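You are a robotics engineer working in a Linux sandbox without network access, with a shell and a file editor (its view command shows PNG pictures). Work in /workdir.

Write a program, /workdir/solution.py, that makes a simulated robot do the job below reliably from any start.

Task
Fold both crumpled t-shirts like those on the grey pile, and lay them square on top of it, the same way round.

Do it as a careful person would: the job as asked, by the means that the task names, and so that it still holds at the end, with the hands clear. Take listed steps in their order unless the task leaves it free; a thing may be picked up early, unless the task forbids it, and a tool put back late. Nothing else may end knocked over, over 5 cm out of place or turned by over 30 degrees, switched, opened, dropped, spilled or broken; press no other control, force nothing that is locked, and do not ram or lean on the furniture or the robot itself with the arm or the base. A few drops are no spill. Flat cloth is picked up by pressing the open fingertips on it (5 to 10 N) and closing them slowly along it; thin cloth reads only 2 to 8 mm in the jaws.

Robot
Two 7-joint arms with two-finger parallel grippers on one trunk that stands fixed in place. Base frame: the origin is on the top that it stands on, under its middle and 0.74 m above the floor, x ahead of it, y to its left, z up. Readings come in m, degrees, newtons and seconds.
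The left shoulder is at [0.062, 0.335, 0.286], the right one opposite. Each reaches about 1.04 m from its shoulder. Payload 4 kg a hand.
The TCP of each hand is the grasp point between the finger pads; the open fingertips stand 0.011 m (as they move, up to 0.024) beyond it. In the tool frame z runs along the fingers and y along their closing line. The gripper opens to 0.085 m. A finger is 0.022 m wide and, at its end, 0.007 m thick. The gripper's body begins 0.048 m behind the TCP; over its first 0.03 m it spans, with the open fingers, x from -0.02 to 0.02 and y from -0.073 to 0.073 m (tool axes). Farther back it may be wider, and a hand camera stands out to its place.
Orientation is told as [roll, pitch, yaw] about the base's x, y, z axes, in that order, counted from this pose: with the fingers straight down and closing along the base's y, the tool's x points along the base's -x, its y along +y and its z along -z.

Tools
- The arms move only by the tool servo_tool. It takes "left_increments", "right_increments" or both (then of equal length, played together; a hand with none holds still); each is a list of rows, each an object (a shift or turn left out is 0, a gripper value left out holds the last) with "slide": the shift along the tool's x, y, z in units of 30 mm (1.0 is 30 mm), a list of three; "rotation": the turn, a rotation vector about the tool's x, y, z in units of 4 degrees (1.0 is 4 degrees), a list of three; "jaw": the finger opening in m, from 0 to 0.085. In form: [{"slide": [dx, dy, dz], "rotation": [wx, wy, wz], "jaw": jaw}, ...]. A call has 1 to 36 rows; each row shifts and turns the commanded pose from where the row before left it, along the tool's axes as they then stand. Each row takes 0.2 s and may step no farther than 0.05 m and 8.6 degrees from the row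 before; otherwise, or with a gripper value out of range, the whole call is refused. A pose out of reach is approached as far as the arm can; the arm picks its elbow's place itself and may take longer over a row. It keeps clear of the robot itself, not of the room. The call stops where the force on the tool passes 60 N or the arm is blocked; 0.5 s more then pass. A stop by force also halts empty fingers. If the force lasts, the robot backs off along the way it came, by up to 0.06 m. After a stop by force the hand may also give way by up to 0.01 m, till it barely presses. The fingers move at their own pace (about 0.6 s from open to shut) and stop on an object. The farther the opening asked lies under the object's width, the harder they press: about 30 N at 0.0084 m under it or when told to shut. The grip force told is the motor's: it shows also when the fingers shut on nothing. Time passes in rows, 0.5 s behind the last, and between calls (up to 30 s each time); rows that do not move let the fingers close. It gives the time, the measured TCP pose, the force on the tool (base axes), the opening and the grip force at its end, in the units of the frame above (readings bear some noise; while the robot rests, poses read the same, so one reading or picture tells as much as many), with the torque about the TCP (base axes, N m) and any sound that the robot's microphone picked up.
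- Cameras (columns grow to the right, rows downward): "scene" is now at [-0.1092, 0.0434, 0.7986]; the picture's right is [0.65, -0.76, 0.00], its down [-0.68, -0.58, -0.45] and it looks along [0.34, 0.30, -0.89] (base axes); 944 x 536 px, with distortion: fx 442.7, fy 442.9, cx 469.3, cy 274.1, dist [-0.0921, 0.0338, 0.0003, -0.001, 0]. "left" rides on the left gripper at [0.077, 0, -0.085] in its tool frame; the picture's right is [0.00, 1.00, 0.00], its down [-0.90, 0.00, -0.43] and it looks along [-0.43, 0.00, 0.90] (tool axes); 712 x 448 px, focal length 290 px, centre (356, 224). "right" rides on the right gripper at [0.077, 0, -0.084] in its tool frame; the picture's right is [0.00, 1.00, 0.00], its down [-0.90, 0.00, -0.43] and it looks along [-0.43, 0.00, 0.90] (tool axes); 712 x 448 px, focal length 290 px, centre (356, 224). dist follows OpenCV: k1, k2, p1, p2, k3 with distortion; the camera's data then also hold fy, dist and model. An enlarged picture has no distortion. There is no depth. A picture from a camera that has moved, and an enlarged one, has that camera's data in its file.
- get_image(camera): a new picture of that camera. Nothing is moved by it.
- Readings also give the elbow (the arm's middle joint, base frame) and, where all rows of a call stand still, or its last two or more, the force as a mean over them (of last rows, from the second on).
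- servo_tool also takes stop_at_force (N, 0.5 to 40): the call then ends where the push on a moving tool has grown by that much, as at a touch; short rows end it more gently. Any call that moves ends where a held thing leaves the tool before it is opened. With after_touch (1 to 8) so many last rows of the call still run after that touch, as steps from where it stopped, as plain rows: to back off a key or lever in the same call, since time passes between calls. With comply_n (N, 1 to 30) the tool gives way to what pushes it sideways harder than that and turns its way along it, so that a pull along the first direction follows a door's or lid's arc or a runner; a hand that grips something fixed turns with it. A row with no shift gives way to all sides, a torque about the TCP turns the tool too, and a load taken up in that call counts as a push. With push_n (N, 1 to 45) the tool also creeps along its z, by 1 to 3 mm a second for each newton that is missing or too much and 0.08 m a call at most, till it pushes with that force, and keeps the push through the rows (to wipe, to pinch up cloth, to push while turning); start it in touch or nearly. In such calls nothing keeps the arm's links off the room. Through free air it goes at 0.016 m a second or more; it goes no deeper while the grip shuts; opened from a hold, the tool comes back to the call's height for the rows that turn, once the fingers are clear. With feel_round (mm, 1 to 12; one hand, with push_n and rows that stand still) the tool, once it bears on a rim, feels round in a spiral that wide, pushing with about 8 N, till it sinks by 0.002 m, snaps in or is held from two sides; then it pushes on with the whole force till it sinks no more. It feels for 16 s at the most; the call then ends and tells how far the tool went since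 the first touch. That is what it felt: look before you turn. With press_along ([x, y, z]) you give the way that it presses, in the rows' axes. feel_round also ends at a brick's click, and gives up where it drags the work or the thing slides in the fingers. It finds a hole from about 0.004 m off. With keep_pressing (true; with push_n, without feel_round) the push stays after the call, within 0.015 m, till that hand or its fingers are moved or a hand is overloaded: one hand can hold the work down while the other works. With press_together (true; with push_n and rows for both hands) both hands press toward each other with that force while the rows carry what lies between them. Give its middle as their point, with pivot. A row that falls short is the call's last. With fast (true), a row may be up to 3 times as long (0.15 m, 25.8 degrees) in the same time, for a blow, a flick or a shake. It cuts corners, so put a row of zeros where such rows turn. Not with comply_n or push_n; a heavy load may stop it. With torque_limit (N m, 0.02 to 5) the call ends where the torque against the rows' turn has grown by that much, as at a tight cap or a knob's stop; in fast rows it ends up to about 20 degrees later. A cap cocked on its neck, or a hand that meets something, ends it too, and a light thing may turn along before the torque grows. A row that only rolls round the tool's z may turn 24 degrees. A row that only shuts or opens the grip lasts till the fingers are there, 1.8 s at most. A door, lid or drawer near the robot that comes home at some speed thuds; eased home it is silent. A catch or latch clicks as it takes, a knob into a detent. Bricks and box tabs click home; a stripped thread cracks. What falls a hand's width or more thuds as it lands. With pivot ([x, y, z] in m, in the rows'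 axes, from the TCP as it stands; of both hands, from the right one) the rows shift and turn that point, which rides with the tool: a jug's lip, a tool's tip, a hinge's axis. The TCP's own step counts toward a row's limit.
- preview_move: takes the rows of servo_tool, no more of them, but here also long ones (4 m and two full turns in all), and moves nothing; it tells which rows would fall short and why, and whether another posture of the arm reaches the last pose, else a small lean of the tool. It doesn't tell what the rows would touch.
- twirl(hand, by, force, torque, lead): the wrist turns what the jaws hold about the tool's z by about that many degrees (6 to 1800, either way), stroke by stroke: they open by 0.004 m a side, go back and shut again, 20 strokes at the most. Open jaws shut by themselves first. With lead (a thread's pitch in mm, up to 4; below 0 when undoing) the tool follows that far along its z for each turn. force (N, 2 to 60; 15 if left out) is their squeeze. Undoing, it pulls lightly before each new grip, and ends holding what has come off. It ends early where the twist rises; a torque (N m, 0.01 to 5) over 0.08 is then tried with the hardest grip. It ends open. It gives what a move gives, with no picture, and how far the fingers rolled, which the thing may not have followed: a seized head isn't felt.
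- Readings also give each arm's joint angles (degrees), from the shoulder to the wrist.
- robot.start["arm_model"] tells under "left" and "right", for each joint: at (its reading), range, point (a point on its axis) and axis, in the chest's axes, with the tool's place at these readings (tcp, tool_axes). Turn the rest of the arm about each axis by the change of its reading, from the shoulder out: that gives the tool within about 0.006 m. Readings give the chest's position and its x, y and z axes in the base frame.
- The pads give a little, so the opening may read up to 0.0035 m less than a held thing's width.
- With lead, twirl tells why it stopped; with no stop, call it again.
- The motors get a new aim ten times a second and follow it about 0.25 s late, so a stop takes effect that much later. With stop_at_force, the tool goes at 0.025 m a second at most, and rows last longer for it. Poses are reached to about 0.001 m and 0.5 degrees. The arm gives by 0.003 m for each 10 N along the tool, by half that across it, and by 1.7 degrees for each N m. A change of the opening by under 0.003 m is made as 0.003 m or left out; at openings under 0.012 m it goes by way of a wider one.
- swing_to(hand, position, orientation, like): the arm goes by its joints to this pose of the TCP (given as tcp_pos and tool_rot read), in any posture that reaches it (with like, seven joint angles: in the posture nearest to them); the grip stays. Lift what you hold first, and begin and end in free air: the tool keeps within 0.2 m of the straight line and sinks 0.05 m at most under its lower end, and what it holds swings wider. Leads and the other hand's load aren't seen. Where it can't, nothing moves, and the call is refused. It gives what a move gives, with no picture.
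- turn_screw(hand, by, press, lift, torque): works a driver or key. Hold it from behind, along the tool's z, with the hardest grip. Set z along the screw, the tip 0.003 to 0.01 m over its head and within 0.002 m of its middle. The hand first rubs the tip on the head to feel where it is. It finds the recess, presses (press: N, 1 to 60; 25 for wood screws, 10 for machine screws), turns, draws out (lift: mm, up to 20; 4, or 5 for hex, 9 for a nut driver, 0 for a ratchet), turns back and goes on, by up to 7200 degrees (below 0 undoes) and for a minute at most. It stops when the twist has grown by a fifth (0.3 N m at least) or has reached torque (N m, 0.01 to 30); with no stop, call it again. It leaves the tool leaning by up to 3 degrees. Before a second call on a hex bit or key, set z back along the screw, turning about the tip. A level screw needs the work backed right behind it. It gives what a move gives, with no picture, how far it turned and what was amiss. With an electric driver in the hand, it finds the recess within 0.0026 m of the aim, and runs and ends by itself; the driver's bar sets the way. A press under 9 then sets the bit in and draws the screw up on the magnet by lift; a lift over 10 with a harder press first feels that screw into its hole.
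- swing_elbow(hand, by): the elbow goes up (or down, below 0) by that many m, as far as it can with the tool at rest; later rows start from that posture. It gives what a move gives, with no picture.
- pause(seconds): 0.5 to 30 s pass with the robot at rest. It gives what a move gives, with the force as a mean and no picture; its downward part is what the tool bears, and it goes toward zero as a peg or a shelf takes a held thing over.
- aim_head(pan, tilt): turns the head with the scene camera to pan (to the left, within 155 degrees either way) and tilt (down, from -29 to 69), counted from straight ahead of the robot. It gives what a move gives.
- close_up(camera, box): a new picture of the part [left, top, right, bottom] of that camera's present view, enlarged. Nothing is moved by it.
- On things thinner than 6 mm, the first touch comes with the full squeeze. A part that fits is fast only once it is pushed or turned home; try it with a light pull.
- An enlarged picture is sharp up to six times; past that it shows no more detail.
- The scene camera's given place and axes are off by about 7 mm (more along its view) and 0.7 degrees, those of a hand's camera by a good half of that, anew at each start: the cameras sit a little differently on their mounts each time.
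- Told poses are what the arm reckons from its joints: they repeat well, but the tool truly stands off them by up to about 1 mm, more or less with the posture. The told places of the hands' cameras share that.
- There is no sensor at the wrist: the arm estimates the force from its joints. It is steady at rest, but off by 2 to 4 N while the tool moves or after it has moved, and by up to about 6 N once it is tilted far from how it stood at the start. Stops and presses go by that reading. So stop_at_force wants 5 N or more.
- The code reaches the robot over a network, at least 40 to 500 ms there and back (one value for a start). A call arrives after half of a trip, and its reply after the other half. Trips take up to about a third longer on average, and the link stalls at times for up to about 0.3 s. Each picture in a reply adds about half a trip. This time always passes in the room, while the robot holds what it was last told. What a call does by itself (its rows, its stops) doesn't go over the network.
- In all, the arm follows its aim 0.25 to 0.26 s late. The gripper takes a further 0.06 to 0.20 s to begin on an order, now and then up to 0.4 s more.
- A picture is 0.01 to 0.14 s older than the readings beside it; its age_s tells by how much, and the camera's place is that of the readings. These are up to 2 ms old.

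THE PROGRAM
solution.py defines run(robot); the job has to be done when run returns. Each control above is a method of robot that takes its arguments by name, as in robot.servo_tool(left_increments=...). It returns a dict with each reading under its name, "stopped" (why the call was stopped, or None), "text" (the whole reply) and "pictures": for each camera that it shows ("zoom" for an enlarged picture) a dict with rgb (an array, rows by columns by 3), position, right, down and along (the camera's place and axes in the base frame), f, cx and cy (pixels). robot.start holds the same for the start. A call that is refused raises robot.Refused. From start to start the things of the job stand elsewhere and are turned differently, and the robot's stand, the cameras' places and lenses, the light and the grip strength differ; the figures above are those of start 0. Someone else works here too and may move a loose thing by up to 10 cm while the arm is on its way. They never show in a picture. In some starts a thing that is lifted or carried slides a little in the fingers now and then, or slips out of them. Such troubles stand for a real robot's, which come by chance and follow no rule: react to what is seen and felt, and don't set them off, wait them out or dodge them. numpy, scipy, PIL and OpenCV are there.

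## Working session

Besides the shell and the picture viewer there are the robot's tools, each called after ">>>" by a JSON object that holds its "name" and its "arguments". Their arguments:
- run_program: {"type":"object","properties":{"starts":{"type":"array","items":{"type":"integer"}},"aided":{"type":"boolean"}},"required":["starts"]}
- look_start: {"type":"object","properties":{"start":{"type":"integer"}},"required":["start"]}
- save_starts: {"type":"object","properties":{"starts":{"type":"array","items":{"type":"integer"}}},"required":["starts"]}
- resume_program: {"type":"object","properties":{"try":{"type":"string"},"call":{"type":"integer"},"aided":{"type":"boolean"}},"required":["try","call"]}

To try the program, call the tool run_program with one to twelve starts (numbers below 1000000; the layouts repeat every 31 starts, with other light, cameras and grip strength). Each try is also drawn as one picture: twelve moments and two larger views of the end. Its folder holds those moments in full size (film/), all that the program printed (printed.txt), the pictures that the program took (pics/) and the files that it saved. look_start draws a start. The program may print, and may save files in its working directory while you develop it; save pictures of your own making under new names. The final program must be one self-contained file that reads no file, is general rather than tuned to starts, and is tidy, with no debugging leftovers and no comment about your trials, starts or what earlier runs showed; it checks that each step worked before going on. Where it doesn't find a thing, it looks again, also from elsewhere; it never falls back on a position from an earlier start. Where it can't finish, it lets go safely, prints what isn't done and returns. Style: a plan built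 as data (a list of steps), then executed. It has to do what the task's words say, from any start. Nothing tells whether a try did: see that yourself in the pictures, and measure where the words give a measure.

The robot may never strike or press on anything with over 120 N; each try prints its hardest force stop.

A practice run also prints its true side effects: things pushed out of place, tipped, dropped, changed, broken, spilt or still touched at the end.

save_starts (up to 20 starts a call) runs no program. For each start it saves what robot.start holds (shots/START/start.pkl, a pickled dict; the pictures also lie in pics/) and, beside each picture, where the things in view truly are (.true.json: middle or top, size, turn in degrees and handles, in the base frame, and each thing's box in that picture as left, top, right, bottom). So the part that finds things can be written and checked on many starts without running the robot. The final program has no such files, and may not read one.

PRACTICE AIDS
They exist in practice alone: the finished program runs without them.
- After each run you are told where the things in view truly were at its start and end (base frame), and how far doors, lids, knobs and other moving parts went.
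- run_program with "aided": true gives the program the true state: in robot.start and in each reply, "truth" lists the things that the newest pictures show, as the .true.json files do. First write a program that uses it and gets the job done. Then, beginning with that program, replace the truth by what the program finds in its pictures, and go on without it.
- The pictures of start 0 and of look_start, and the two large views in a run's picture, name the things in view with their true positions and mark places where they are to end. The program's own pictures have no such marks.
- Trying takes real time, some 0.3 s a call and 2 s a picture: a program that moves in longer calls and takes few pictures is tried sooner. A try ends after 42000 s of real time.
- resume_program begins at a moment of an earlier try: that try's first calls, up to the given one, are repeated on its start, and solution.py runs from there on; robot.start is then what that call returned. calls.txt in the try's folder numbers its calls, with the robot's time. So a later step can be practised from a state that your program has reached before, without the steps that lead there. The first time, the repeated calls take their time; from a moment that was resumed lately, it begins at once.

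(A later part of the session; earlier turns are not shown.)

View /workdir/dev/a.png

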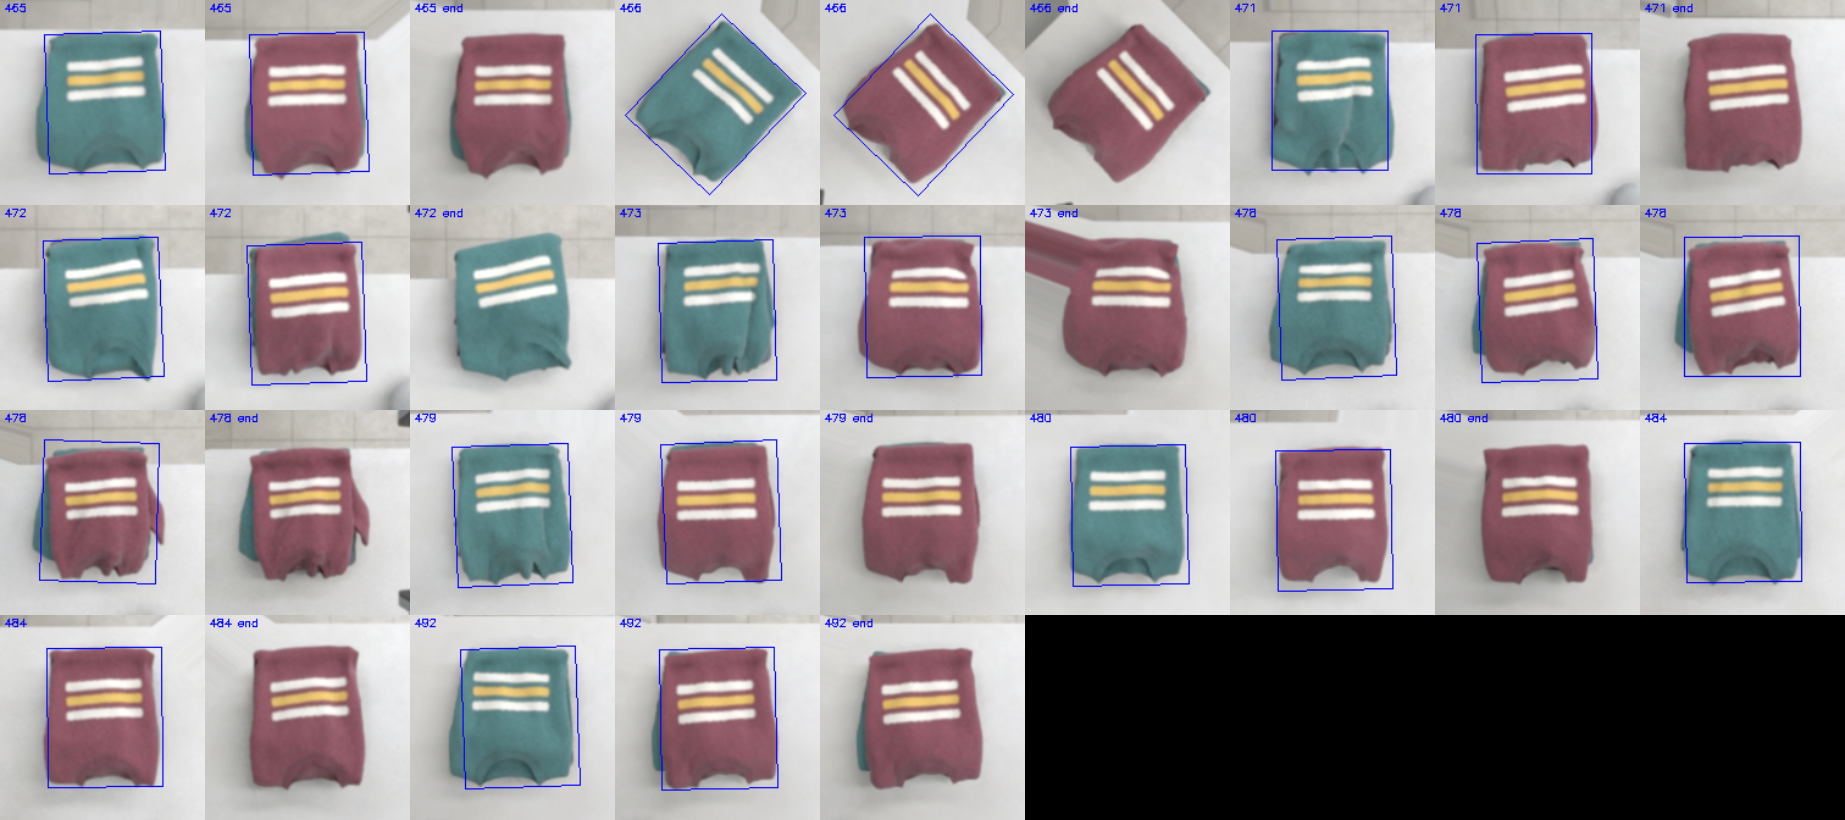

